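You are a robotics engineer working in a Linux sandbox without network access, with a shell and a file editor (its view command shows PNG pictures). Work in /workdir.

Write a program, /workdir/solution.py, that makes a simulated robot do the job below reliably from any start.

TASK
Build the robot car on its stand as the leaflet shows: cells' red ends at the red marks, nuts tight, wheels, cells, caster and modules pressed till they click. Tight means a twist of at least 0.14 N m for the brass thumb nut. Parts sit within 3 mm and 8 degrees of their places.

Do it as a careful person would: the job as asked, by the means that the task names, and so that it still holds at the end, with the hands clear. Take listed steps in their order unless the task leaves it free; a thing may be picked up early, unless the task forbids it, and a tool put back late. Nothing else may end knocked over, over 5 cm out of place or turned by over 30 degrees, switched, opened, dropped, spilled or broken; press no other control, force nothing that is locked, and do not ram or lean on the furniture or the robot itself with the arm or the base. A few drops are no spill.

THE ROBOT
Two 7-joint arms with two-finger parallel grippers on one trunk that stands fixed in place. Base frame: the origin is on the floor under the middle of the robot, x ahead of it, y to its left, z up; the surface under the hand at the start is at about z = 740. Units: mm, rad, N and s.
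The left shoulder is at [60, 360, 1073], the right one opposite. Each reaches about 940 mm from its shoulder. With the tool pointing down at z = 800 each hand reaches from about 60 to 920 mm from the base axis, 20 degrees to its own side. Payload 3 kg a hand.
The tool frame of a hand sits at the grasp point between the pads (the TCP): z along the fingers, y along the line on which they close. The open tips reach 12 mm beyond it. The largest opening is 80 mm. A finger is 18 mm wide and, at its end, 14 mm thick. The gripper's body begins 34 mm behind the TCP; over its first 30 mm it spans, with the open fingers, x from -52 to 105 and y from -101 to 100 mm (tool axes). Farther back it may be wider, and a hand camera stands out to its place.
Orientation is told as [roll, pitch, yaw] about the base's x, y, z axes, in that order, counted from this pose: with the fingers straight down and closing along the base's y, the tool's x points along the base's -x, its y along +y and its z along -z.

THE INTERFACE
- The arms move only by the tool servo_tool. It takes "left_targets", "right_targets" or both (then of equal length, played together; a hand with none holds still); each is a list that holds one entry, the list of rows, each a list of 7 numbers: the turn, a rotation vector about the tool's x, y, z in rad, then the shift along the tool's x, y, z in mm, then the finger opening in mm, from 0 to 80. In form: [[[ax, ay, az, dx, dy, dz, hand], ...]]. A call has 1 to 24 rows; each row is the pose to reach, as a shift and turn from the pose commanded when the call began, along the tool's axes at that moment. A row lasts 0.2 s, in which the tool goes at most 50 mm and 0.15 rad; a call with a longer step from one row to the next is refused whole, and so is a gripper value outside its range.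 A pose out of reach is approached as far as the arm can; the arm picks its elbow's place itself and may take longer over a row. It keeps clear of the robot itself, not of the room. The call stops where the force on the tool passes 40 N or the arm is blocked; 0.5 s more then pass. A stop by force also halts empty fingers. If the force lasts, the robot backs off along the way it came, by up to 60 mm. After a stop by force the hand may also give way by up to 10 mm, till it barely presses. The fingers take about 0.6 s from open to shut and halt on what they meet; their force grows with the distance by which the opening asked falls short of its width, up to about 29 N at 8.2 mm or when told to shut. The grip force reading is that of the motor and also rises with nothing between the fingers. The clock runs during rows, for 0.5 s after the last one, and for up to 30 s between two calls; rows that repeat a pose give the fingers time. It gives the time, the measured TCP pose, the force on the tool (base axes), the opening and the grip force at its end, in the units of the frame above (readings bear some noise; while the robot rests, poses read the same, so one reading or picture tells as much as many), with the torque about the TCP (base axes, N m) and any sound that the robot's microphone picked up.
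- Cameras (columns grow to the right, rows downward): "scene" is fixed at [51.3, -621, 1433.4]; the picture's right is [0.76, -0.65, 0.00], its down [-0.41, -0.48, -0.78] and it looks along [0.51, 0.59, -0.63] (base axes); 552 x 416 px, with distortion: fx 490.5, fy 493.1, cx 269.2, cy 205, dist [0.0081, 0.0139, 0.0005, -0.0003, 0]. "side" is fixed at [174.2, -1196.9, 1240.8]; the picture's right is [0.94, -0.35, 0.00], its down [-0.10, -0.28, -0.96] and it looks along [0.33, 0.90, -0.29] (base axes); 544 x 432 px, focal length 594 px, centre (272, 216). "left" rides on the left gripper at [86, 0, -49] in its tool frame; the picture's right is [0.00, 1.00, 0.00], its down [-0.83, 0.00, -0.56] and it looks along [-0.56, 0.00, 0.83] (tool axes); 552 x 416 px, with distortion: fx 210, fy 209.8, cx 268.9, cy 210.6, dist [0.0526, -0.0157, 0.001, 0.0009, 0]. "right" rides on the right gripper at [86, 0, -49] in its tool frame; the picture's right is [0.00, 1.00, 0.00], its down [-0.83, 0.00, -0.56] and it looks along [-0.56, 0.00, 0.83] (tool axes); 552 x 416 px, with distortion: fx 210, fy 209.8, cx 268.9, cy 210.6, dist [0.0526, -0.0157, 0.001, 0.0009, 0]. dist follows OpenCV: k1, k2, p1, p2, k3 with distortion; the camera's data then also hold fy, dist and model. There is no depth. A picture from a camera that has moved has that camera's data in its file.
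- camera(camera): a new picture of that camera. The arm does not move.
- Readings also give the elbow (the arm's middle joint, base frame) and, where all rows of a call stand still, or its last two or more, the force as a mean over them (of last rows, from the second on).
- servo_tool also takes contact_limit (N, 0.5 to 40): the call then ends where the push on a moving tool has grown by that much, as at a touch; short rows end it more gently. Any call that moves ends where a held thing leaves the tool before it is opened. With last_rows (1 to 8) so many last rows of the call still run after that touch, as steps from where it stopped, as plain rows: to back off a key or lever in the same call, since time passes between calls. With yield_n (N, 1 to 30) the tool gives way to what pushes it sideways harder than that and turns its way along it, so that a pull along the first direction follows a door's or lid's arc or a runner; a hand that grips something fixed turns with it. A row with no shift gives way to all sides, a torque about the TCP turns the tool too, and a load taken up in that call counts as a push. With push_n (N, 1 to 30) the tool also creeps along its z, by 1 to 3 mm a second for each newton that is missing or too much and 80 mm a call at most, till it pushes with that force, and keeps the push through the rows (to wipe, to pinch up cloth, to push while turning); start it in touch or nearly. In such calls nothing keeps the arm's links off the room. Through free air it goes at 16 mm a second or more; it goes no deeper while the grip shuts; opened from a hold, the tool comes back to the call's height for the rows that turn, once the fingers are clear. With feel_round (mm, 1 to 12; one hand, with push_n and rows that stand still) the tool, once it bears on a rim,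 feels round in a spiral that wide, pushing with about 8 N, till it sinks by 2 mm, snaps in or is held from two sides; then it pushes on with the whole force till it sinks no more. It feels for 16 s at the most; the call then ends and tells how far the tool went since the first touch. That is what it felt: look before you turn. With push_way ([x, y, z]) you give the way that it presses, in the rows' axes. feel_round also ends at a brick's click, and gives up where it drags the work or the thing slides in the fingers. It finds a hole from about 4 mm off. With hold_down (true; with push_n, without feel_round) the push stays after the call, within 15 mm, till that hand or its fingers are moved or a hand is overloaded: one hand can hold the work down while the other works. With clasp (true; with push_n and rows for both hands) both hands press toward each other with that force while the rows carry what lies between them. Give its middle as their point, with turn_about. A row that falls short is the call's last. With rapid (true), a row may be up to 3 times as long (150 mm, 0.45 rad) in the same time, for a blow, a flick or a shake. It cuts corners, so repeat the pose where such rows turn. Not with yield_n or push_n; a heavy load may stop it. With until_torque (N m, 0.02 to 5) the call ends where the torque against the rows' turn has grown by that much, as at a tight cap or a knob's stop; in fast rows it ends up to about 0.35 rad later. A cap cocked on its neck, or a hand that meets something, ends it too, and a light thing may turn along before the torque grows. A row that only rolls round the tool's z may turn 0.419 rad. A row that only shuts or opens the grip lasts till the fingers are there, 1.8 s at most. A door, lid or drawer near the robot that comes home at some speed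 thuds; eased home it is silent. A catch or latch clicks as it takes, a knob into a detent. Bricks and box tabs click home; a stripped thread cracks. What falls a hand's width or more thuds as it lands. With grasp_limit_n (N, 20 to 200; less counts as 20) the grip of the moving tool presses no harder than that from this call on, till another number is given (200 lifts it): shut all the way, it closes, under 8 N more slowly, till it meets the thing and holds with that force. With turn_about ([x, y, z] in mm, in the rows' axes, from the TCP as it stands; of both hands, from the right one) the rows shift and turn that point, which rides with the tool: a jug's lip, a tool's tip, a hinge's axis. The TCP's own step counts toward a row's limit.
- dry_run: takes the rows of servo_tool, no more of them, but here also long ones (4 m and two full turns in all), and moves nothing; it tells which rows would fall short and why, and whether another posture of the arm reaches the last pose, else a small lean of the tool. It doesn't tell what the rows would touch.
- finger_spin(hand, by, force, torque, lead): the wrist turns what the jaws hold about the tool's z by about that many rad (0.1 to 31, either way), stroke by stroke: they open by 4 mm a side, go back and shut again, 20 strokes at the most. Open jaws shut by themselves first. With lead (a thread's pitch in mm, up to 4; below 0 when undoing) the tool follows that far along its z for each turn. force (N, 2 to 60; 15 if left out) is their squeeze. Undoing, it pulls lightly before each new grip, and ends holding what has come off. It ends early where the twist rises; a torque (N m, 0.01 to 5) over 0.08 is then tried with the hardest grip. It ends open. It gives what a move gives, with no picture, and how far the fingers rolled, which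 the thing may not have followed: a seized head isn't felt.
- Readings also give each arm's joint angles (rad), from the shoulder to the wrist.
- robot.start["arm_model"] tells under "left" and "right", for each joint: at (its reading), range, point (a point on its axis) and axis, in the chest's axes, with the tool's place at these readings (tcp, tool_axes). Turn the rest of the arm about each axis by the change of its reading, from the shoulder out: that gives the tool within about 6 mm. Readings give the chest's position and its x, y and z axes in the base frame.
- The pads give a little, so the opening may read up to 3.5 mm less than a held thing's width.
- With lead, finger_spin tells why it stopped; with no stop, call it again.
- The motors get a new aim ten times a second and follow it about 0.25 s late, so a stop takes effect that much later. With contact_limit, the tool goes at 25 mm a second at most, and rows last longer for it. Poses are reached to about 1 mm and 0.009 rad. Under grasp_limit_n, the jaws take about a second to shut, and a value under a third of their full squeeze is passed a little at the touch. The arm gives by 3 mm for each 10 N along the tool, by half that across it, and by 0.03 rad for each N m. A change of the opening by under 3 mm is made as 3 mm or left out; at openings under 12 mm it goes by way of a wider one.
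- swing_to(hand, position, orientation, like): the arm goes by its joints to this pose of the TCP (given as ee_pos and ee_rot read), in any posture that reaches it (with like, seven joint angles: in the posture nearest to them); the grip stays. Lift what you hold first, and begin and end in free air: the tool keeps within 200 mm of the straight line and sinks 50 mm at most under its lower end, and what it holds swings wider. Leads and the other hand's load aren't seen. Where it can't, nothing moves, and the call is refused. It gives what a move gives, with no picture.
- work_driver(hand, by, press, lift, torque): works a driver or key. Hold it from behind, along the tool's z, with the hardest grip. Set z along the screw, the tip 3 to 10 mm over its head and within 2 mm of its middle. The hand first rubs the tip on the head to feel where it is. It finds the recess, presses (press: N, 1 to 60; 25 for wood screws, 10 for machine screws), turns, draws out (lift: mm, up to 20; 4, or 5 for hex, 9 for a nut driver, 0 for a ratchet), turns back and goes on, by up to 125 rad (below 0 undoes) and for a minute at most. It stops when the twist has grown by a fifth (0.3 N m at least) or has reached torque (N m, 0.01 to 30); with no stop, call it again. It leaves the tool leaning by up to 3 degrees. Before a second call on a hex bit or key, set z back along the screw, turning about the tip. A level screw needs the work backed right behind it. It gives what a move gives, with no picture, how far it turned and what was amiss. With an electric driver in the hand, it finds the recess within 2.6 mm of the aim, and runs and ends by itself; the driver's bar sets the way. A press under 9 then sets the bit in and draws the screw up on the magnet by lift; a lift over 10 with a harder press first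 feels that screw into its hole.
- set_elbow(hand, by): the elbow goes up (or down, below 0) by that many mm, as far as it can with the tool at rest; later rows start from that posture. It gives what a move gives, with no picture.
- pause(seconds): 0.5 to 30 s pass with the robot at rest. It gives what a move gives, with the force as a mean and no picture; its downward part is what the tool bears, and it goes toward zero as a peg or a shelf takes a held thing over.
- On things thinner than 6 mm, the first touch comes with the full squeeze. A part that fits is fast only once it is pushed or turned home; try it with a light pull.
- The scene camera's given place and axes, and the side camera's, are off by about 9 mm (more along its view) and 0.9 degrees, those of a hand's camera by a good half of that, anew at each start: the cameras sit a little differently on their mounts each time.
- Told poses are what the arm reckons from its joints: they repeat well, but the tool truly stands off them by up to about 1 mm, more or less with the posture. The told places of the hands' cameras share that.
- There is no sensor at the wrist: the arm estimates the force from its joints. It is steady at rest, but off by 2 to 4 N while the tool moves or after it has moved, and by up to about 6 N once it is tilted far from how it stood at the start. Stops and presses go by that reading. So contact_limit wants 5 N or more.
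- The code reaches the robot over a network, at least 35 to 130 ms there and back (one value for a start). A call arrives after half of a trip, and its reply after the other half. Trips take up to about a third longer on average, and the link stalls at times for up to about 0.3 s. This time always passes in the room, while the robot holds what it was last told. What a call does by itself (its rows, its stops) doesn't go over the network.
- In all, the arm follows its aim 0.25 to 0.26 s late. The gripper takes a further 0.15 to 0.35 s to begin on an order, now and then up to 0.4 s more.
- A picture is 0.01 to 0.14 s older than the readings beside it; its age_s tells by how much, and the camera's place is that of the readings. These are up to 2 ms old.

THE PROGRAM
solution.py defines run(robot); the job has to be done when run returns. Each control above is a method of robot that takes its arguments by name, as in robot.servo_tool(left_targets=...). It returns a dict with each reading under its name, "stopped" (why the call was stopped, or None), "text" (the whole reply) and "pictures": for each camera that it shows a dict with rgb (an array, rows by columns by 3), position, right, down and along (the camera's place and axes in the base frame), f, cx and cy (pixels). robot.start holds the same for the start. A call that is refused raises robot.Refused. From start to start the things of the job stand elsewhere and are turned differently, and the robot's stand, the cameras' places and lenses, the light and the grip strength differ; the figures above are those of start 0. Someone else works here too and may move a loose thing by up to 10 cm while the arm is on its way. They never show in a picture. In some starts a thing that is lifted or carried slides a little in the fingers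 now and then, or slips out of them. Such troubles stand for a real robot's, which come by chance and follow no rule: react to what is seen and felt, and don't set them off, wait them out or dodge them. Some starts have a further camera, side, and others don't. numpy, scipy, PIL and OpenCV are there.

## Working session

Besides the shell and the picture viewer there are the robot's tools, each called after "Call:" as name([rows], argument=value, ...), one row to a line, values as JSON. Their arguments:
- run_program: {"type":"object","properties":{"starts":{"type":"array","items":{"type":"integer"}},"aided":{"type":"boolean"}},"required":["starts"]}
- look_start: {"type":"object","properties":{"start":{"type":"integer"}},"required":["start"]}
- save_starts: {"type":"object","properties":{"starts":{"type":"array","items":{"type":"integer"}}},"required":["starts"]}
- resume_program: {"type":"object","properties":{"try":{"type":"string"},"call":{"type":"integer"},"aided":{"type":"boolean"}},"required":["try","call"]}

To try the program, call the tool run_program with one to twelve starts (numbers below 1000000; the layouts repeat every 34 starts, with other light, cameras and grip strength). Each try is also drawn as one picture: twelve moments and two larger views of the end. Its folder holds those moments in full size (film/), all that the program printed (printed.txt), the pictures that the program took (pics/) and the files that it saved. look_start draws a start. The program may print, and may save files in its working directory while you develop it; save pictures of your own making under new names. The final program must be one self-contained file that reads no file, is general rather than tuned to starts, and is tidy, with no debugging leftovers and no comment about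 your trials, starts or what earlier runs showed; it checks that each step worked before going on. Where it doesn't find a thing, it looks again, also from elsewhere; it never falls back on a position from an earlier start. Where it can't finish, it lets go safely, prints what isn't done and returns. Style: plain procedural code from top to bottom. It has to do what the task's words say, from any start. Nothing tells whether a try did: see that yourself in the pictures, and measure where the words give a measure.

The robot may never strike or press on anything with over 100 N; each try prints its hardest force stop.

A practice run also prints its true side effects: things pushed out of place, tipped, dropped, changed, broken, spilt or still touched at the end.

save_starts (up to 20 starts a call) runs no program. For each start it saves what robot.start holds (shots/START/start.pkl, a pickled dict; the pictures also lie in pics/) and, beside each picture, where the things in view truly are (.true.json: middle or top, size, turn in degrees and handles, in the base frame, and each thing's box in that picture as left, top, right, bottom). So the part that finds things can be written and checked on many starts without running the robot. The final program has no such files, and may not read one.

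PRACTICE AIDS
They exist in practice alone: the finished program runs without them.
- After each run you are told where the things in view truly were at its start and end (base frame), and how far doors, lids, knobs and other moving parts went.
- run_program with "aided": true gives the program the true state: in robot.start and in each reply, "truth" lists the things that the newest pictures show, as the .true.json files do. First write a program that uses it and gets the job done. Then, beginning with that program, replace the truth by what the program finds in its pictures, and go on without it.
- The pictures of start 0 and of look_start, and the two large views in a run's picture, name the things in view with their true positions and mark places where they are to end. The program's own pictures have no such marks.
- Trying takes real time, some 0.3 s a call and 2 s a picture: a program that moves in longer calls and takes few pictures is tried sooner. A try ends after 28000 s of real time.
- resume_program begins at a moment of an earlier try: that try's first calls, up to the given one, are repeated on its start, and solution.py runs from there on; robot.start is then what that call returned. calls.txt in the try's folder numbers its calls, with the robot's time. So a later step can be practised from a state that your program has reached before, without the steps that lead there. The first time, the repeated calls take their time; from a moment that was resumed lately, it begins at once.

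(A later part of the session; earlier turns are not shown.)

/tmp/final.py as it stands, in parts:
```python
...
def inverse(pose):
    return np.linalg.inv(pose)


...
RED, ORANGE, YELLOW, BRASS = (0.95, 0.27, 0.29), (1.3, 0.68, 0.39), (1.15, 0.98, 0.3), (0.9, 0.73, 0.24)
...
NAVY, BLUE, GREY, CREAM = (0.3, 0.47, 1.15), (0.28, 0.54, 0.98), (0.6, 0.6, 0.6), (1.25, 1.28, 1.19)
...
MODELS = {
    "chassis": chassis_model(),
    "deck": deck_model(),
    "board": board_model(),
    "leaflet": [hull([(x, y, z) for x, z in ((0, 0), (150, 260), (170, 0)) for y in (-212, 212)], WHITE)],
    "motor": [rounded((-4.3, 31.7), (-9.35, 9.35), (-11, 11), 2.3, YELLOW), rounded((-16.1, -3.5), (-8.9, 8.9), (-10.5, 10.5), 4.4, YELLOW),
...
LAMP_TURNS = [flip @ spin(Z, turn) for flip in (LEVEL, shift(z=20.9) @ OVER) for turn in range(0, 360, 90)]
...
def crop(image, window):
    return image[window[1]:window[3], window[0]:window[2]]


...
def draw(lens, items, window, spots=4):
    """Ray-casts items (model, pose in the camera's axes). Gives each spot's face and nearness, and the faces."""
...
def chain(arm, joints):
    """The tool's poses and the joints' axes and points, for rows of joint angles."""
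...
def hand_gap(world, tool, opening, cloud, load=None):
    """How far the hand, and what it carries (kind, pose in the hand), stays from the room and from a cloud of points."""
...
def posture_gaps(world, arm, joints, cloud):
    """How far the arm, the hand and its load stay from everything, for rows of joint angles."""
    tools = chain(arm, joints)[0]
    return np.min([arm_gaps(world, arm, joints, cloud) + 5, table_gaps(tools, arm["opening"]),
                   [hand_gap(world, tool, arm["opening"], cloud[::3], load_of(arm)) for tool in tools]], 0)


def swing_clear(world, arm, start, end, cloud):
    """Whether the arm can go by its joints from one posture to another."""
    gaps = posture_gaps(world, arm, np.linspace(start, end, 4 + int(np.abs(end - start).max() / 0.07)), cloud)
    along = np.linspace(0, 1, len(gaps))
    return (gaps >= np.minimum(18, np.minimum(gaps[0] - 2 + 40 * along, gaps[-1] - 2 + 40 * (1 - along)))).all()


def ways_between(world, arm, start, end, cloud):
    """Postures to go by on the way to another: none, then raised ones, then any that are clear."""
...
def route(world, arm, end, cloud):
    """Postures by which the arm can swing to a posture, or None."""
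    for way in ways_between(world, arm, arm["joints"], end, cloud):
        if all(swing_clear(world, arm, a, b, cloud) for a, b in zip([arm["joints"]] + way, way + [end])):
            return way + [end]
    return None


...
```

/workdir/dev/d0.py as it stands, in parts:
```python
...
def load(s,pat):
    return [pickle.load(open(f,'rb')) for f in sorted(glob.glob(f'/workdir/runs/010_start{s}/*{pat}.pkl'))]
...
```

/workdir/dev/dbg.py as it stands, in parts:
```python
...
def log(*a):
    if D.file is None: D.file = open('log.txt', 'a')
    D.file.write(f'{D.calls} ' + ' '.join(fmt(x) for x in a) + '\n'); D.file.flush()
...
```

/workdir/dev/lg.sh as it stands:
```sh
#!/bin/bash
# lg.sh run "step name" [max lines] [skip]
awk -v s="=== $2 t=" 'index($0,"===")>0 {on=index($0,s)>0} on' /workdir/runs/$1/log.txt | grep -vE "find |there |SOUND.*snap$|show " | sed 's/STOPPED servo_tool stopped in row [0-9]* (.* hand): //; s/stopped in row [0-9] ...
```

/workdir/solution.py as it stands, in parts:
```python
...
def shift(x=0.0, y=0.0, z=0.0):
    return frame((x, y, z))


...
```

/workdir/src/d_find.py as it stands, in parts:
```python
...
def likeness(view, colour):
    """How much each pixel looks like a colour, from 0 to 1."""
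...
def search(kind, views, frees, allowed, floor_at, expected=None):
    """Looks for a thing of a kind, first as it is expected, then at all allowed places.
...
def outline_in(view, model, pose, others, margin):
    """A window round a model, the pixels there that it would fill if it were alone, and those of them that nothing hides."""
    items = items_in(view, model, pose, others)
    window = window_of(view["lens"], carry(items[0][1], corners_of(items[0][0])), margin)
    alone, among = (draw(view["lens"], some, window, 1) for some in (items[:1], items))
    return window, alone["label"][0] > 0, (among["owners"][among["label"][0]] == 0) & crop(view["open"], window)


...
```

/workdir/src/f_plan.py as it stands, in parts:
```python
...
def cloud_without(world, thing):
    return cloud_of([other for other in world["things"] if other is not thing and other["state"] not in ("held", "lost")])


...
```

```bash
cd /workdir; awk '/=== right lamp/{on=1} /=== driver/{on=0} on&&/show/' runs/026_start49/log.txt | tr '\n' ';'; echo; grep -h closely runs/026*/log.txt | cut -d' ' -f2- | sed 's/0\.0/0/g'
```

```text
1175 show 113;1181 show 114;1190 show 115;1199 show 116;1204 show 117;1217 show 118;1233 show 119;1238 show 120;1244 show 121;1244 show 122;
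closely (2.8 0 0.1 0 1.0 0 0.1 0)
closely (0.8 0 1.8 0 0.2 0 1.4 0)
closely (1.2 0 1.1 0 1.0 0 0.2 0)
closely (0.9 0 0.8 0 0.8 0 0.1 0)
closely (3.9 0 0 0 0.4 0 0.1 0)
closely (2.1 0 0.1 0 0.1 0 0 0)
closely (3.8 0 0 0 0.5 0 0 0)
closely (1.2 0 0 0 0 0 0 0)
closely (1.2 0 0 0 0 0 0 0)
closely (4.3 0 0 0 0.1 0 0 0)
closely (2.6 0 0 0 0.1 0 0 0)
closely (3.4 0 0 0 0.4 0 0.1 0)
closely (4.7 0 0 0 0.4 0 0.1 0)
closely (2.7 0 0 0 0.1 0 0 0)
closely (2.2 0 0 0 0.2 0 0.1 0)
closely (0.1 0 0.1 0 0.1 0 2.1 0)
closely (2.6 0 0.1 0 0.5 0 0.1 0)
closely (3.7 0 0.1 0 0.4 0 0.2 0)
closely (4.2 0 0 0 0.6 0 0 0)
closely (3.7 0 0 0 0.6 0 0.2 0)
closely (2.8 0 0.1 0 0.4 0 0.1 0)
closely (3.3 0 0.1 0 0.6 0 0.2 0)
closely (0 0 2.6 0 0 0 0.1 0)
closely (2.5 0 0.3 0 0.1 0 0.1 0)
closely (4.8 0 0 0 1.3 0 0 0.5)
closely (6.7 0 0 0 1.1 0.1 0 0.3)
closely (5.1 0 0 0 1.4 0 0 0.3)
closely (6.7 0 0 0 1.3 0 0 0.3)
closely (3.3 0 0.1 0 0.3 0 0.1 0)
closely (3.3 0 0.1 0 0.3 0 0.1 0)
closely (2.9 0 0.2 0 0.2 0 0.2 0)
closely (2.7 0 0 0 0.6 0 0 0)
```

```bash
cd /workdir/dev; export OMP_NUM_THREADS=1 OPENBLAS_NUM_THREADS=1; python sv.py 026_start49 115 116:2 118 119:02 120 122 -z 6 -m 10 -raw
```

```text
(no output)
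```

View /workdir/v/s.png

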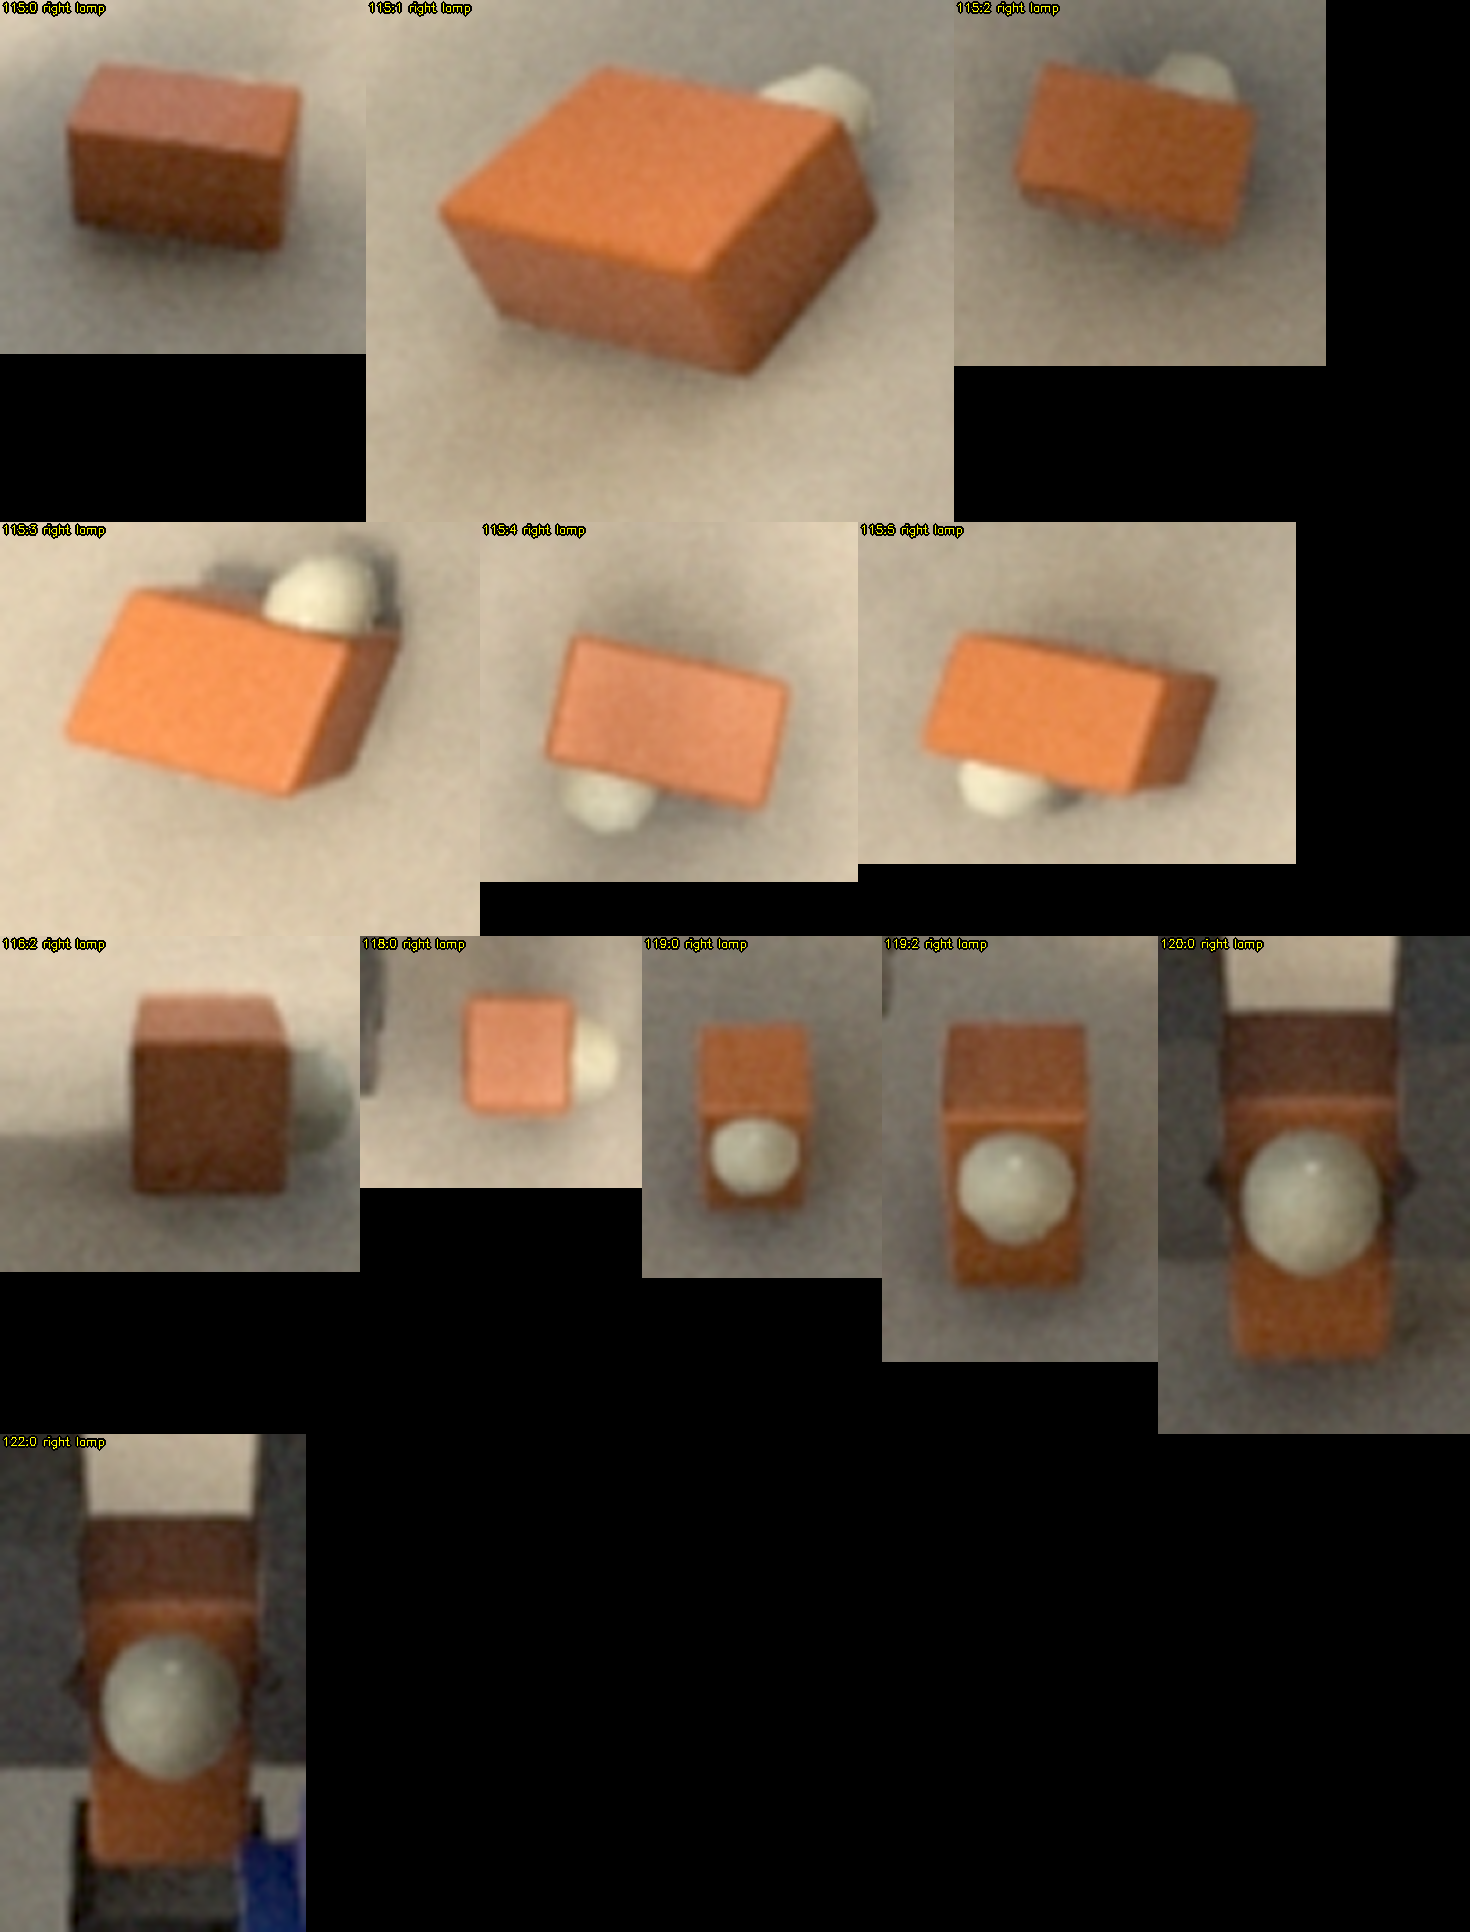

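```bash
cd /workdir/dev; export OMP_NUM_THREADS=1 OPENBLAS_NUM_THREADS=1; cat t43.py | head -30; cat > t51.py <<'E'
from sv import *
import re
def new(view,pose,others):
    body, bulb = MODELS["lamp"][:1], MODELS["lamp"][1:]
    window, whole, shown = outline_in(view, bulb, pose, [(body, pose), *others], 1)
    behind = draw(view["lens"], [(body, inverse(view["camera"]) @ pose)], window, 1)["label"][0] > 0
    o=crop(likeness(view, ORANGE), window);c=crop(likeness(view, CREAM), window)
    return np.array([(c*shown*~behind).sum(),((1-2*o)*shown*behind).sum()])/(1+whole.sum())
for f in sorted(glob.glob('/workdir/runs/026*/log.txt')):
    L=open(f).read().split('\n');step=''
    for i,l in enumerate(L):
        if '===' in l: step=l
        if 'lamp' in step and (' closely' in l or (' hover' in l)):
            n=L[i+1].split()[-1];vs,items,name=shown(f.split('/')[3],n)
            if items[0][0]!='lamp': continue
            pose=items[0][1]
            s=np.array([np.mean([new(v,pose@t,[]) for v in vs],0) for t in LAMP_TURNS])*10
            if 'closely' in l or pose[2,2]>.9: print(f.split('/')[3][-2:],n,l.split()[1][:2],'up' if pose[2,2]>.9 else '  ',' '.join(f'{a:.1f}' for a in s[:,0]).replace('0.0','0'),'|',' '.join(f'{a:.1f}' for a in s[:,1]).replace('-0.0','0').replace('0.0','0'))
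E
python t51.py
```

```text
from sv import *
for f in sorted(glob.glob('/workdir/runs/02[01]_start*/log.txt')):
    L=open(f).read().split('\n');folder=f.split('/')[3];cnt={}
    for i,l in enumerate(L):
        if (' closely ' in l or ' hover ' in l or ' rests ' in l) and ' show ' in L[i+1]:
            n=int(L[i+1].split()[-1]);vs,items,name=shown(folder,n);pose=items[0][1]
            if items[0][0]!='lamp': continue
            key=(name,l.split()[1]);cnt[key]=cnt.get(key,0)+1
            if cnt[key]>(1 if key[1]=='closely' else 2) or (folder[:3]=='020' and cnt[key]>1): continue
            base=fit(MODELS['lamp'][:1],pose,vs,(2,2,2,2,2,4),(1.5,1.2,1,1))[0]
            ev=np.array([[bulb_shown(v,base@t,[]) for t in LAMP_TURNS] for v in vs])
            m=ev.mean(0);o=np.argsort(-m)
            print(folder[:3]+folder[9:],n,key[1][:2],'up' if abs(base[2,2])>.9 else 'ly',o[0],m[o[:2]].round(2),end=' | ')
    print()
49 105 cl    2.8 0 0.1 0 1.0 0 0.1 0 | 0 -9.6 0 0 0 0 0 -9.8
49 109 ho up 0.9 0.1 0.1 0 0.9 0 0.1 0.1 | 0 0 -5.8 0 0 0 -4.9 0
49 113 cl    1.8 0 0.8 0 1.4 0 0.2 0 | -0.2 0 0 -9.8 -0.3 -9.9 0 0
49 114 cl    1.2 0 0.9 0 1.0 0 0.2 0 | -0.6 0 0.4 -9.8 -0.6 -9.9 0 0
49 115 cl    0.9 0 0.7 0 0.8 0 0.1 0 | -2.4 0 0.3 -8.3 -2.2 -7.7 0 0
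49 119 ho up 0 0 1.1 0.7 0 0.7 1.0 0 | 0 0 5.8 0 0 0 -0.8 0
51 94 cl    3.7 0 0 0 0.3 0 0.1 0 | 0.6 -9.8 0 0 -0.5 0 0 -9.9
51 98 ho up 1.2 0.1 0 0.1 1.0 0.1 0 0.1 | 0 0 -5.9 0 0 0 -4.9 0
51 102 cl    2.1 0 0.1 0 0.1 0 0 0 | 0 -9.9 -1.9 0 0 0 -2.0 -9.9
51 112 ho up 1.2 0.1 0 0.7 1.3 0.5 0 0.1 | 5.8 0 0 0 -0.5 0 0 0
52 110 cl    3.4 0 0 0 0.4 0 0.1 0 | 0 -7.9 -0.2 0 0 0 -0.1 -7.9
52 117 ho up 1.2 0 0 0.1 1.1 0.3 0 0 | 0 0 -5.9 0 0 0 -5.0 0
52 124 ho up 1.8 0 0 0 1.8 0 0 0 | 5.5 0 0 0 -1.2 0 0 0
53 102 cl    2.8 0 0 0 0.2 0 0.1 0 | 2.8 -9.1 0 0 -1.9 0 0 -9.6
53 109 ho up 1.4 0 0 0 0.9 0.1 0 0 | 0 0 -6.1 0 0 0 -5.2 0
53 113 cl    2.7 0 0 0 0.1 0 0 0 | 0 -9.7 -2.4 0 0 0 -2.4 -9.8
53 117 ho up 1.3 0 0 0 1.0 0.1 0 0 | 0 0 -6.2 0 0 0 -4.9 0
54 92 cl    2.1 0 0 0 0.2 0 0.1 0 | 0.1 -9.8 0 0 -0.1 0 0 -9.8
54 96 ho up 0.7 0 0.3 0 0.7 0 0.3 0 | 0 0 -5.9 0 0 0 -5.0 0
54 100 cl    1.5 0 0.1 0 0 0 0.1 0 | 1.3 -9.8 0 0 -0.5 0 0 -9.8
54 104 ho up 1.0 0 0 0 0.9 0.1 0 0 | 0 0 -6.0 0 0 0 -5.0 0
55 93 cl    2.6 0 0.1 0 0.5 0 0.1 0 | 0 -9.8 0 0 0 0 0 -9.7
55 97 ho up 1.7 0 0 0 1.9 0 0 0 | 5.9 0 0 0 -0.5 0 0 0
55 101 cl    2.8 0 0.1 0 0.4 0 0.2 0 | 2.1 -9.6 0 0 -1.0 0 0 -9.8
55 105 ho up 0.5 0 0.2 0.1 0.5 0.1 0.2 0 | 0 0 -6.1 0 0 0 -5.2 0
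56 80 cl    4.1 0 0 0 0.6 0 0 0 | 0.2 -9.8 0 0 -0.2 0 0 -9.8
56 84 ho up 1.2 0 0.1 0 0.9 0 0.1 0 | 0 0 -6.0 0 0 0 -5.0 0
56 89 cl up 1.8 0 0 0 0.3 0 0.2 0 | 2.5 -9.0 -0.6 0 -1.1 0 -0.5 -8.1
56 90 ho up 1.4 0.5 0 0 1.4 0.1 0 0.3 | 5.6 0 0 0 -0.9 0 0 0
56 94 cl    2.8 0 0.1 0 0.4 0 0.1 0 | 0 -9.8 -0.2 0 0 0 -0.2 -9.7
56 98 ho up 1.1 0 0.1 0 1.0 0 0.1 0.1 | 0 0 -6.0 0 0 0 -5.1 0
57 125 ho up 0.7 0 0 0 0.4 0.2 0 0 | 0 0 -6.1 0 0 0 -5.1 0
57 129 cl    2.6 0 0 0 0.1 0 0 0 | 0 -9.7 0 0 0 0 0 -9.8
57 133 ho up 1.7 0 0 0 1.6 0 0 0 | 5.6 0 0 0 -1.0 0 0 0
58 96 cl    2.2 0 0.3 0 0.1 0 0.1 0 | 0.7 -9.8 -0.3 0 -0.8 0 -0.2 -9.8
58 100 cl up 2.0 0 0 0 0.6 0 0 0.5 | 5.1 0 0 -6.8 -1.9 -6.0 0 0
58 101 cl up 0 0 0 0 0 0.1 0 0.3 | 8.7 -2.2 0 -0.7 -3.8 -0.7 0 -2.0
58 102 cl up 1.9 0 0 0 0.6 0 0 0.3 | 5.1 0 0 -6.7 -2.1 -5.8 0 0
58 103 cl up 0 0 0 0 0 0 0 0.2 | 9.1 -2.3 0 -0.7 -3.8 -0.7 0 -1.9
58 104 ho up 1.0 0.1 0 0.1 0.7 0.1 0 0.4 | 7.1 0 0 -1.7 -2.5 -0.9 0 0
58 108 cl    2.6 0 0.1 0 0.2 0 0.1 0 | 1.5 -9.9 0 0 -0.3 0 0 -9.9
58 112 cl    2.5 0 0.1 0 0.2 0 0.1 0 | 1.5 -9.8 0 0 -0.4 0 0 -9.8
58 116 ho up 0.8 0 0.1 0 0.8 0 0.1 0 | 0 0 -5.9 0 0 0 -4.7 0
59 98 ho up 0.8 0 0 0.1 0.6 0.1 0 0 | 0 0 -6.0 0 0 0 -4.9 0
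59 102 cl    2.7 0 0 0 0.6 0 0 0 | 0 -9.8 -1.1 0 0 0 -1.0 -9.8
59 109 ho up 1.3 0 0 0 1.1 0.1 0 0 | 0 0 -5.9 0 0 0 -4.7 0
```

```bash
cd /workdir; grep -n "===\| base \|ASKEW\|SETBACK\|shove" runs/026_start58/log.txt | cut -d: -f2- | sed 's/-0\.0/0/g; s/0\.0 /0 /g' | cut -c1-120 | sed -n '22,110p'
```

```text
369 base 0.73 [0.1 0 0.2 | -0.1 0 0] (725.4 -69.7 765.9)
383 base 0.74 [0.1 0.1 0.5 | 0 0 -0.1] (725.5 -69.6 766.4)
383 === left wheel t=575 cpu=83 real=786
417 base 0.55 [0.2 -1.2 -1.1 | -0.1 -0.2 0.2] (725.8 -70.8 765.3)
438 base 0.63 [0.3 0.7 1.2 | 0.2 0.3 -0.4] (726.1 -70.1 766.5)
451 === right wheel t=671 cpu=92 real=920
487 base 0.59 [-0.8 -1.1 -0.3 | 0.1 -0.1 -0.5] (725.3 -71.2 766.2)
508 base 0.66 [0.2 -0.2 0.4 | 0 0 0] (725.5 -71.4 766.6)
522 === deck t=767 cpu=99 real=1055
532 base 0.56 [-0.3 1.3 1.5 | 0 -0.3 0.0] (725.2 -70.1 768.1)
550 base 0.75 [-0.3 1.3 -1.1 | 0 0.3 0.9] (724.8 -68.8 767.0)
564 base 0.79 [-0.1 -0.2 0.3 | 0 -0.1 0.0] (724.7 -69.0 767.3)
564 === front nut t=826 cpu=111 real=1130
574 base 0.82 [0.4 0 -0.6 | 0 0.2 -0.1] (725.1 -69.0 789.6)
581 SETBACK it lies otherwise than thought
582 PLAN set right ASKEW lean -14>-14 w 21.3 cost 14 (823.7 -88.9 739.5) (474.1 75.4 740.8)
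589 SETBACK it lies otherwise than thought
597 base 0.82 [-0.1 -0.2 -0.2 | 0 0 0] (725.0 -69.3 789.4)
604 SETBACK it lies otherwise than thought
612 SETBACK it lies otherwise than thought
620 base 0.80 [0 -0.1 0 | 0 0 -0.1] (725.0 -69.3 789.4)
627 SETBACK it lies otherwise than thought
635 base 0.80 [0.3 0 0.5 | 0.1 0.1 0.1] (725.2 -69.3 789.9)
657 base 0.79 [-0.1 0 -0.5 | 0 0.1 0.0] (725.2 -69.3 789.4)
669 === rear nut t=1151 cpu=131 real=1568
676 base 0.77 [0.9 -2.4 -0.7 | 0 -0.1 -0.8] (726.1 -71.7 788.7)
696 base 0.81 [0.4 0 0.5 | 0 0 0] (726.5 -71.7 789.1)
711 === servo t=1357 cpu=134 real=1841
753 base 0.86 [0.5 0.9 0.7 | 0 0 0.5] (727.0 -70.8 789.9)
773 base 0.76 [0.1 0 0 | 0 0.1 0.1] (727.0 -70.8 789.9)
784 === controller t=1457 cpu=143 real=1950
793 base 0.84 [0.3 -0.1 -0.5 | 0 0 0.1] (727.3 -70.9 789.4)
813 base 0.84 [0 0 0.2 | 0 0 0.0] (727.4 -70.8 789.6)
825 === radio t=1516 cpu=147 real=2017
833 SETBACK it lies otherwise than thought
840 SETBACK it lies otherwise than thought
880 base 0.87 [0 0 1.2 | -0.1 -0.1 -0.3] (727.4 -70.8 790.8)
900 base 0.86 [0 0 0 | 0 0 0] (727.4 -70.8 790.8)
914 === buzzer t=1645 cpu=154 real=2157
951 base 0.83 [-0.6 0 -1.3 | 0.1 0.2 0.1] (726.9 -70.8 789.4)
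973 base 0.82 [-0.1 0.1 -0.2 | 0 0 0.0] (726.8 -70.7 789.3)
984 === left lamp t=1741 cpu=158 real=2278
1028 ASKEW 0.38 (4.2 3.6)
1028 base 0.15 [-2.1 -1.0 -0.1 | -3.8 3.9 -3.4] (724.7 -71.8 789.1)
1028 SETBACK no hand can get there
1043 ASKEW 0.79 (-1.3 4.6)
1043 base 0.67 [-2.1 -1.3 6.3 | -0.5 -5.5 -1.0] (723.0 -72.5 795.6)
1043 SETBACK no hand can get there
1058 ASKEW 0.86 (-0.7 5.1)
1058 base 0.71 [0.7 0.4 -0.2 | -0.6 0.6 0.1] (723.7 -72.2 795.4)
1058 SETBACK no hand can get there
1072 ASKEW 0.84 (-1.2 4.7)
1072 base 0.68 [-0.7 -0.1 -0.1 | 0.4 -0.5 0.1] (722.9 -72.3 795.3)
1072 SETBACK no hand can get there
1084 ASKEW 0.87 (-1.0 4.3)
1084 base 0.72 [0.5 -0.3 -0.5 | 0.4 0.2 -0.1] (723.4 -72.6 794.8)
1104 ASKEW 0.86 (-1.1 4.3)
1104 base 0.69 [0.1 0.1 0.1 | 0 -0.1 0.0] (723.5 -72.6 794.9)
1114 === right lamp t=1945 cpu=173 real=2516
1138 SETBACK the arm was stopped on its way
1192 ASKEW 0.47 (5.8 -4.7)
1192 base 0.37 [1.1 2.6 -7.3 | 8.7 7.3 3.8] (724.9 -70.6 787.5)
1213 base 0.38 [0.3 0.1 7.7 | -4.7 -5.8 -0.1] (726.0 -71.2 795.1)
1226 === driver t=2111 cpu=182 real=2697
1236 ASKEW 0.78 (2.3 0.6)
1236 base 0.74 [-1.7 2.0 -3.5 | -0.6 2.3 1.6] (724.3 -69.2 791.7)
1256 ASKEW 0.80 (2.2 0.1)
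1256 base 0.75 [-0.5 0 -0.4 | 0.4 -0.1 0.1] (723.8 -69.2 791.3)
1266 === sonar t=2176 cpu=187 real=2784
1300 ASKEW 0.78 (2.4 1.1)
1300 base 0.62 [-0.5 0.4 -0.2 | -0.9 0.2 0.1] (723.4 -68.9 791.1)
1320 ASKEW 0.78 (2.2 0.1)
1320 base 0.58 [0 0 0.8 | 1.0 -0.3 0] (723.4 -68.9 791.9)
1332 === end t=2277 cpu=195 real=2917
```

```bash
cd /workdir; dev/lg.sh 026_start58 "buzzer" 40 | tail -16; dev/lg.sh 026_start58 "left lamp" 24; dev/lg.sh 026_start58 "right lamp" 30; awk '/=== left lamp/{on=1} /=== driver/{on=0} on&&/show/' runs/026_start58/log.txt | tr '\n' ';'
```

```text
959 found [0.6 0.8 -0.4 | -0.2 0.1 -0.5]
961 hover [0.5 0.7 -0.4 | -0.3 0.2 -0.6]
963 down [0.3 0.3 -0.2 | 0.2 -0.3 -0.1] (-0.4 0.6 2.1)
964 shut 12.80 13.60 [0.3 0.3 -0.2 | 0.2 -0.3 0.4] (-0.7 0.8 2.6)
966 first 0.84 [0.2 0 -0.4 | 0.1 -0.6 0.0]
971 load 0.79 px 0.14 [-0.5 0 0.4 | -0.1 0.7 -0.1] tight [0 0 -0.3 | 0 -0.2 -0.1]
973 load 0.77 px 0.82 [-0.6 0.2 0 | -0.2 -1.4 -0.1] tight [0 0.1 -0.4 | -0.2 -0.7 0.0]
973 base 0.82 [-0.1 0.1 -0.2 | 0 0 0.0] (726.8 -70.7 789.3)
975 aim [-0.4 0.2 0.1 | 0.1 -0.2 -0.1] (-0.4 1.3 1.8)
976 in (-0.2 0.3 2.2) (-1.1 -0.7 4.1)
977   press 5 (0.3 0 0.0) (-1.3 -0.7 5.0) 12.80
978   press 9 (0.4 0.1 -0.1) (-3.4 -0.3 9.4) 12.80
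979   press 13 (0.5 0.2 -0.2) (-4.1 -2.0 14.3) 12.80
980   press 17 (0.5 -0.2 -1.3) (-4.7 -1.9 16.7) 12.80
981   eased (-0.3 -0.7 -1.2) (-1.4 0.7 1.0)
984 DONE buzzer
984 === left lamp t=1741 cpu=158 real=2278
991 closely (2.5 0 0.3 0 0.1 0 0.1 0.0)
991 PLAN set right  lean 32>-52 w 17.3 cost 6 (764.0 -358.1 745.2) (472.1 74.6 740.4)
998 found [-0.6 -0.2 -0.4 | 0.1 0.2 0.8]
1000 hover [-0.6 -0.1 -0.4 | 0.1 0.3 0.8]
1002 down [-0.3 0.4 -0.3 | -0.4 -0.3 0.1] (-1.2 0.6 5.5)
1003 shut 16.50 17.30 [-0.3 0.4 -0.3 | -0.2 -0.3 0.1] (-1.2 0.6 5.4)
1005 first 0.66 [-0.8 -0.3 -2.7 | -0.3 -10.9 0.1]
1006 REFUSED swing_to it found no way there; nothing moved
1013 load 0.66 px 1.10 [-0.2 0.3 0.6 | 0.3 0.6 -0.2] tight [0 -0.1 -0.4 | 0.1 1.3 -0.1]
1015 set (-0.1 0.1 -0.4) (0.6 1.6 4.0)
1019 laid [472.5 73.8 740 | 0 0 -150.1]
1019 rests [470.6 72.6 740 | 0 0 -151.7] loose True
1019 PLAN fit left  lean -0>0 w 11.9 cost 4 (470.6 72.6 740.0) (626.7 -50.4 793.2)
1028 ASKEW 0.38 (4.2 3.6)
1028 base 0.15 [-2.1 -1.0 -0.1 | -3.8 3.9 -3.4] (724.7 -71.8 789.1)
1028 SETBACK no hand can get there
1034 closely (4.8 0 0 0 1.3 0 0 0.5)
1034 PLAN fit right  lean -0>-6 w 11.9 cost 4 (470.6 73.5 740.7) (626.5 -45.0 798.3)
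1043 ASKEW 0.79 (-1.3 4.6)
1043 base 0.67 [-2.1 -1.3 6.3 | -0.5 -5.5 -1.0] (723.0 -72.5 795.6)
1043 SETBACK no hand can get there
1050 closely (6.7 0 0 0 1.1 0.1 0 0.3)
1050 PLAN fit left  lean -7>-10 w 11.9 cost 6 (470.6 72.8 739.3) (624.6 -44.7 794.8)
1114 === right lamp t=1945 cpu=173 real=2516
1122 closely (3.3 0 0.1 0 0.3 0 0.1 0.0)
1122 PLAN set right  lean 32>-52 w 17.3 cost 9 (869.0 -465.3 745.4) (472.1 74.6 740.4)
1129 found [-0.2 0.3 -0.2 | -0.4 -0.6 -0.2]
1131 hover [-0.1 0.3 -0.2 | -0.4 -0.6 -0.2]
1133 down [0.2 0.7 -0.4 | -0.2 0.1 -0.2] (-0.1 1.4 3.8)
1134 shut 16.50 17.30 [0.4 0.7 -0.3 | -0.2 0.1 -0.2] (0 1.4 3.8)
1136 first 0.79 [-1.4 -0.1 0.1 | -0.6 2.4 0.4]
1138 STOPPED swing_to stopped (right hand): the force on the tool passed its limit at 40 N (the readings are from after the stop)
1138 SETBACK the arm was stopped on its way
1143 set (0.1 -0.9 0.4) (-0.7 0.7 3.3)
1147 laid [869.2 -465.5 746.0 | -71.0 -66.6 66.6]
1147 rests [868.2 -465.1 746.0 | -72.0 -64.9 64.9] loose False
1154 closely (3.3 0 0.1 0 0.3 0 0.1 0.0)
1154 PLAN set right  lean -49>35 w 17.3 cost 10 (869.3 -464.9 744.8) (474.6 77.9 740.4)
1161 found [-0.5 -0.6 -0.1 | -0.1 0 -0.4]
1163 hover [-0.4 -0.3 -0.2 | -0.1 0.2 -0.3]
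1165 down [0.2 -0.1 0.5 | 0.2 0.1 -0.1] (-0.9 1.6 4.3)
1166 shut 16.50 17.30 [0.2 -0.1 0.3 | 0.2 0.1 -0.1] (-1.1 2.1 4.1)
1168 first 0.64 [1.7 0 0.1 | -0.3 11.5 0.3]
1169 REFUSED swing_to it found no way there; nothing moved
1177 load 0.56 px 2.46 [-3.7 0.2 1.3 | 0.2 -5.3 -0.1] tight [-3.6 0.2 1.9 | 0.3 -6.2 -0.1]
1179 set (0.1 0 0.0) (0.9 -1.1 4.4)
1183 laid [473.7 77.3 740 | 0 0 120.2]
1183 rests [480.6 81.8 740 | 0 0 119.0] loose True
1183 PLAN fit left  lean -0>-4 w 11.9 cost 4 (480.6 81.8 740.0) (622.0 -84.4 797.4)
1192 ASKEW 0.47 (5.8 -4.7)
1192 base 0.37 [1.1 2.6 -7.3 | 8.7 7.3 3.8] (724.9 -70.6 787.5)
1199 found [-0.6 0.5 -0.4 | -0.1 0.1 0.0]
1201 hover [-0.5 0.4 -0.2 | -0.2 0.1 0.1]
991 show 96;1000 show 97;1005 show 98;1019 show 99;1034 show 100;1050 show 101;1064 show 102;1078 show 103;1093 show 104;1098 show 105;1104 show 106;1104 show 107;1122 show 108;1131 show 109;1136 show 110;1147 show 111;1154 show 112;1163 show 113;1168 show 114;1183 show 115;1201 show 116;1206 show 117;1213 show 118;1213 show 119;
```

```bash
cd /workdir; cat > dev/tx.py <<'E'
import sys,re
run,a,b=sys.argv[1],int(sys.argv[2]),int(sys.argv[3]);h=sys.argv[4] if len(sys.argv)>4 else 'right'
for l in open(f'/workdir/runs/{run}/texts.txt'):
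    n=int(l.split()[0])
    if a<=n<=b and ' camera ' not in l[:20]:
        g=lambda k:(re.search(k+r': (\[[^\]]*\]|[-\d.]+)',l) or [0,''])[1]
        extra=[x for x in l.split('\\n') if any(w in x for w in('stopped','heard','leant','touch','short','posture'))]
        print(n,l.split()[1],re.search(r'\{.*?\}',l)[0][:30],'t',g("[\"']t"),g(h+'_ee_pos'),g(h+'_ee_rot'),'F',g(h+'_force'),g(h+'_joint angles'),' | '.join(extra)[:150])
E
python dev/tx.py 026_start58 1004 1013; echo; python dev/tx.py 026_start58 1135 1141;  python dev/tx.py 026_start58 1020 1027 left
```

```text
1004 servo_tool {} t 1766.2 [748.4, -354.1, 759.3] [0.005, -0.562, -0.435] F [-1.6, 0.6, 4.3] [0.454, 0.915, -0.429, 1.909, 0.087, -0.089, 0.604] 
1006 servo_tool {} t 1767.8 [748.3, -354.1, 815.4] [0.0, -0.553, -0.438] F [-0.8, 2.8, 4.9] [0.499, 0.78, -0.478, 1.969, 0.077, -0.002, 0.585] 
1007 servo_tool {'contact_limit': 20} t 1772.4 [726.9, -266.7, 801.5] [-0.155, -0.391, -0.07] F [-1.5, 1.4, 2.5] [0.536, 0.74, -0.393, 1.944, -0.101, 0.18, 0.478] 
1008 servo_tool {'contact_limit': 20} t 1776.5 [693.8, -190.2, 796.5] [-0.252, -0.204, 0.269] F [-2.5, 0.1, 3.2] [0.579, 0.705, -0.307, 1.918, -0.199, 0.37, 0.298] 
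1009 servo_tool {'contact_limit': 20} t 1778.2 [689.6, -182.3, 798.9] [-0.251, -0.157, 0.307] F [-1.9, 2.4, 3.3] [0.571, 0.695, -0.281, 1.901, -0.199, 0.431, 0.253] stopped in row 2 (right hand): the force on the tool changed by as much as was asked; the commanded pose now lies on the row's line, as far along as t
1010 swing_to {'hand': 'right'} t 1779.6 [660.4, -183.4, 940.1] [-0.251, -0.157, 0.307] F [0.5, 0.2, 2.5] [0.625, 0.346, -0.312, 2.03, -0.253, 0.648, 0.243] 
1011 swing_to {'hand': 'right'} t 1781.8 [470.0, 83.3, 817.9] [0.002, 0.915, 2.099] F [-1.1, 0.9, 4.5] [1.007, 0.812, 0.044, 1.597, -0.805, 1.391, -0.623] 
1012 pause {'seconds': 0.5} t 1782.8 [470.2, 83.1, 817.9] [0.002, 0.911, 2.098] F [-1.0, 0.9, 4.6] [1.005, 0.81, 0.044, 1.599, -0.805, 1.391, -0.621] 

1135 servo_tool {} t 1973.5 [852.6, -466.5, 758.7] [-0.003, -0.564, -0.061] F [-0.8, 0.1, 2.9] [-0.173, 1.094, 0.054, 1.405, 0.038, 0.08, -0.138] 
1137 servo_tool {} t 1975.1 [852.6, -467.6, 814.8] [-0.004, -0.563, -0.072] F [-0.3, 1.8, 5.0] [-0.168, 0.963, 0.042, 1.487, 0.042, 0.131, -0.12] 
1138 swing_to {'hand': 'right'} t 1976.9 [760.8, -165.7, 817.8] [-0.152, -0.07, 0.806] F [-1.7, 0.7, 1.3] [0.206, 0.815, 0.089, 1.557, -0.265, 0.649, -0.335] stopped (right hand): the force on the tool passed its limit at 40 N (the readings are from after the stop); the commanded pose is now the measured on
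1139 servo_tool {'contact_limit': 15} t 1979.8 [760.8, -165.7, 871.3] [-0.152, -0.073, 0.804] F [-1.9, 0.7, 1.2] [0.195, 0.721, 0.106, 1.576, -0.248, 0.723, -0.353] 
1140 swing_to {'hand': 'right'} t 1981.5 [852.5, -466.9, 815.0] [-0.01, -0.555, -0.068] F [0.2, 0.6, 3.2] [-0.159, 0.962, 0.033, 1.484, 0.033, 0.141, -0.11] 
1141 pause {'seconds': 0.5} t 1982.6 [852.7, -466.6, 815.2] [-0.01, -0.557, -0.068] F [0.1, 0.4, 3.6] [-0.159, 0.962, 0.033, 1.484, 0.033, 0.141, -0.11] 
1020 servo_tool {} t 1793.2 [330.1, 329.7, 1080.3] [0.0, 0.002, -0.002] F [-0.1, -0.4, -0.1] [0.11, -0.941, 0.002, 2.82, 0.002, 1.264, 0.108] 
1021 swing_to {'hand': 'right'} t 1796.8 [330.1, 329.7, 1080.3] [0.0, 0.002, -0.002] F [0.2, 0.4, 0.2] [0.11, -0.941, 0.002, 2.82, 0.002, 1.264, 0.108] 
1022 pause {'seconds': 0.5} t 1797.8 [330.1, 329.7, 1080.3] [0.0, 0.002, -0.002] F [0.1, 0.4, 0.2] [0.11, -0.941, 0.002, 2.82, 0.002, 1.264, 0.108] 
1023 swing_to {'hand': 'left'} t 1802.1 [626.7, -50.8, 873.4] [-0.004, -0.002, 3.133] F [-0.5, 1.0, 2.7] [0.627, 0.693, 0.0, 1.574, -0.003, 0.88, -2.522] 
1024 pause {'seconds': 0.5} t 1803.1 [626.8, -50.6, 873.8] [-0.004, -0.002, 3.134] F [-0.3, 1.0, 2.8] [0.627, 0.691, 0.0, 1.574, -0.003, 0.88, -2.52] 
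1026 servo_tool {} t 1804.5 [546.6, -50.2, 884.3] [-0.004, -0.002, 3.134] F [-1.0, -1.0, 1.4] [0.674, 0.499, 0.03, 1.876, -0.023, 0.77, -2.433] 
```

```bash
cd /workdir/dev; export OMP_NUM_THREADS=1 OPENBLAS_NUM_THREADS=1; cat > t52.py <<'E'
from d0 import *
w,t,c=pickle.load(open('/workdir/runs/026_start58/world_0984.pk','rb'))
arm=w['arms']['right'];arm['opening']=16.5
a=np.array([0.499, 0.78, -0.478, 1.969, 0.077, -0.002, 0.585]);b=np.array([1.005, 0.81, 0.044, 1.599, -0.805, 1.391, -0.621])
J=np.linspace(a,b,23);cloud=cloud_without(w,None)
T=chain(arm,J)[0]
print(T[:,:3,3].round()[::2])
print(posture_gaps(w,arm,J,cloud).round())
print(np.array([hand_gap(w,t,16.5,cloud) for t in T]).round())
print(swing_clear(w,arm,a,b,cloud))
arm['joints']=a;print(route(w,arm,b,cloud))
for t in w['things']: print(t['kind'],t['state'],t['pose'][:3,3].round(),end='; ')
E
python t52.py
```

```text
[[ 749. -355.  816.]
 [ 736. -289.  795.]
 [ 716. -229.  779.]
 [ 691. -175.  767.]
 [ 663. -128.  759.]
 [ 633.  -86.  755.]
 [ 603.  -50.  756.]
 [ 574.  -19.  760.]
 [ 546.    9.  769.]
 [ 520.   35.  781.]
 [ 495.   59.  798.]
 [ 471.   82.  818.]]
[ 20.  20.  20.  14.   1.  -8. -24. -27. -26. -22. -26. -26. -21.  -6.   1.   5.  10.  17.  20.  20.  20.  20.  20.]
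[ 20.  20.  20.  14.   1.  -9. -24. -27. -26. -23. -27. -26. -22.  -6.  12.  20.  20.  20.  20.  20.  20.  20.  20.]
False
[array([ 0.77,  0.47, -0.73,  2.15,  0.  ,  0.16,  0.61]), array([ 0.99,  0.51,  0.06,  1.77, -0.79,  1.48, -0.71]), array([ 1.  ,  0.81,  0.04,  1.6 , -0.81,  1.39, -0.62])]
chassis fitted [727. -71. 766.]; deck fitted [727. -71. 789.]; board fixed [756. 153. 758.]; motor fitted [739. -31. 778.]; motor fitted [ 738. -110.  778.]; controller fitted [726. -71. 793.]; driver loose [ 651. -517.  740.]; wheel fitted [ 759. -125.  777.]; wheel fitted [760. -16. 778.]; cell fitted [734. -83. 776.]; cell fitted [734. -58. 776.]; sonar loose [476. -74. 748.]; servo fitted [648. -70. 793.]; lamp loose [ 764. -358.  746.]; lamp loose [ 869. -465.  746.]; radio fitted [724. -31. 793.]; nut fitted [677. -70. 793.]; nut fitted [777. -71. 793.]; buzzer fitted [ 723. -111.  793.]; caster fitted [640. -70. 767.]; 
```

```bash
cd /workdir/dev; export OMP_NUM_THREADS=1 OPENBLAS_NUM_THREADS=1; cat >> t52.py <<'E'
print()
for k,way in zip(range(13),ways_between(w,arm,a,b,cloud)):
    P=[a]+way+[b]
    J=np.linspace(P[0],P[1],9);T=chain(arm,J)[0]
    print(k,len(way),[swing_clear(w,arm,p,q,cloud) for p,q in zip(P,P[1:])],T[1:4,:3,3].round().tolist(),posture_gaps(w,arm,np.linspace(P[0],P[1],17),cloud).round()[:11])
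j=np.array([[0.571, 0.695, -0.281, 1.901, -0.199, 0.431, 0.253],[0.206, 0.815, 0.089, 1.557, -0.265, 0.649, -0.335]])
print(posture_gaps(w,arm,j,cloud),[hand_gap(w,t,16.5,cloud) for t in chain(arm,j)[0]])
E
python t52.py | tail -14
```

```text
0 0 [np.False_] [[729.0, -266.0, 789.0], [698.0, -188.0, 769.0], [659.0, -122.0, 758.0]] [ 20.  20.  18.  -1. -16. -27. -24. -24. -26. -17.  -0.]
1 1 [np.True_, np.False_] [[749.0, -354.0, 824.0], [750.0, -354.0, 832.0], [750.0, -354.0, 841.0]] [20. 20. 20. 20. 20. 20. 20. 20. 20. 20. 20.]
2 1 [np.False_, np.True_] [[729.0, -265.0, 795.0], [698.0, -186.0, 782.0], [660.0, -119.0, 778.0]] [ 20.  20.  20.   4.  -8. -26. -20. -16.  -7.  -2.  18.]
3 2 [np.True_, np.False_, np.True_] [[749.0, -354.0, 824.0], [750.0, -354.0, 832.0], [750.0, -354.0, 841.0]] [20. 20. 20. 20. 20. 20. 20. 20. 20. 20. 20.]
4 1 [np.True_, np.False_] [[747.0, -352.0, 834.0], [745.0, -349.0, 852.0], [741.0, -347.0, 869.0]] [20. 20. 20. 20. 20. 20. 20. 20. 20. 20. 20.]
5 1 [np.False_, np.True_] [[727.0, -267.0, 802.0], [694.0, -190.0, 796.0], [654.0, -125.0, 800.0]] [ 20.  20.  20.  13.  -1. -19.  -5.  -4.   3.  16.  20.]
6 2 [np.True_, np.True_, np.True_] [[747.0, -352.0, 834.0], [745.0, -349.0, 852.0], [741.0, -347.0, 869.0]] [20. 20. 20. 20. 20. 20. 20. 20. 20. 20. 20.]
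7 1 [np.True_, np.True_] [[745.0, -344.0, 854.0], [738.0, -335.0, 891.0], [728.0, -327.0, 924.0]] [20. 20. 20. 20. 20. 20. 20. 20. 20. 20. 20.]
8 1 [np.False_, np.False_] [[723.0, -271.0, 810.0], [686.0, -198.0, 813.0], [643.0, -138.0, 824.0]] [20. 20. 20. 20. 11.  1. 18. 16. 20. 20. 20.]
9 2 [np.True_, np.True_, np.False_] [[745.0, -344.0, 854.0], [738.0, -335.0, 891.0], [728.0, -327.0, 924.0]] [20. 20. 20. 20. 20. 20. 20. 20. 20. 20. 20.]
10 1 [np.True_, np.True_] [[742.0, -339.0, 867.0], [731.0, -321.0, 925.0], [715.0, -304.0, 984.0]] [20. 20. 20. 20. 20. 20. 20. 20. 20. 20. 20.]
11 1 [np.True_, np.False_] [[722.0, -273.0, 821.0], [683.0, -203.0, 836.0], [639.0, -147.0, 859.0]] [20. 20. 20. 20. 20. 20. 20. 20. 20. 20. 20.]
12 2 [np.True_, np.True_, np.False_] [[742.0, -339.0, 867.0], [731.0, -321.0, 925.0], [715.0, -304.0, 984.0]] [20. 20. 20. 20. 20. 20. 20. 20. 20. 20. 20.]
[-7.58  2.74] [np.float64(-8.23002192464925), np.float64(1.3671003593406645)]
```

```bash
cd /workdir/dev; export OMP_NUM_THREADS=1 OPENBLAS_NUM_THREADS=1; cat > t53.py <<'E'
from d0 import *
w,t,c=pickle.load(open('/workdir/runs/026_start58/world_0984.pk','rb'))
arm=w['arms']['right'];arm['opening']=16.5
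a=np.array([0.499, 0.78, -0.478, 1.969, 0.077, -0.002, 0.585]);b=np.array([1.005, 0.81, 0.044, 1.599, -0.805, 1.391, -0.621])
lamp=[t for t in w['things'] if t['kind']=='lamp'][0]
tool=chain(arm,a[None])[0][0]
lamp['in hand']=inverse(shift(z=-60)@tool)@lamp['pose'];lamp['state']='held';arm['load']=lamp
cloud=cloud_without(w,None)
for k,way in zip(range(7),ways_between(w,arm,a,b,cloud)):
    P=[a]+way+[b]
    print(k,len(way),[swing_clear(w,arm,p,q,cloud) for p,q in zip(P,P[1:])],posture_gaps(w,arm,np.linspace(P[0],P[1],17),cloud).round())
E
python t53.py; diff <(sed -n '/^def hand_gap/,/^def route/p' /workdir/runs/026_start58/solution.py) <(sed -n '/^def hand_gap/,/^def route/p' /workdir/src/e_arm.py)
```

```text
0 0 [np.False_] [ 20.  20.  18.  -1. -16. -27. -24. -24. -26. -17.  -3.   2.  10.  20.  20.  20.  20.]
1 1 [np.True_, np.False_] [20. 20. 20. 20. 20. 20. 20. 20. 20. 20. 20. 20. 20. 20. 20. 20. 20.]
2 1 [np.False_, np.True_] [ 20.  20.  20.   3.  -8. -26. -20. -16.  -7.  -2.  17.  20.  20.  20.  20.  10. -15.]
3 2 [np.True_, np.False_, np.True_] [20. 20. 20. 20. 20. 20. 20. 20. 20. 20. 20. 20. 20. 20. 20. 20. 20.]
4 1 [np.True_, np.False_] [20. 20. 20. 20. 20. 20. 20. 20. 20. 20. 20. 20. 20. 20. 20. 20. 20.]
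5 1 [np.False_, np.True_] [ 20.  20.  20.  12.  -1. -19.  -5.  -6.  -3.   9.  20.  20.  20.  20.  20. -15. -48.]
6 2 [np.True_, np.True_, np.True_] [20. 20. 20. 20. 20. 20. 20. 20. 20. 20. 20. 20. 20. 20. 20. 20. 20.]
```

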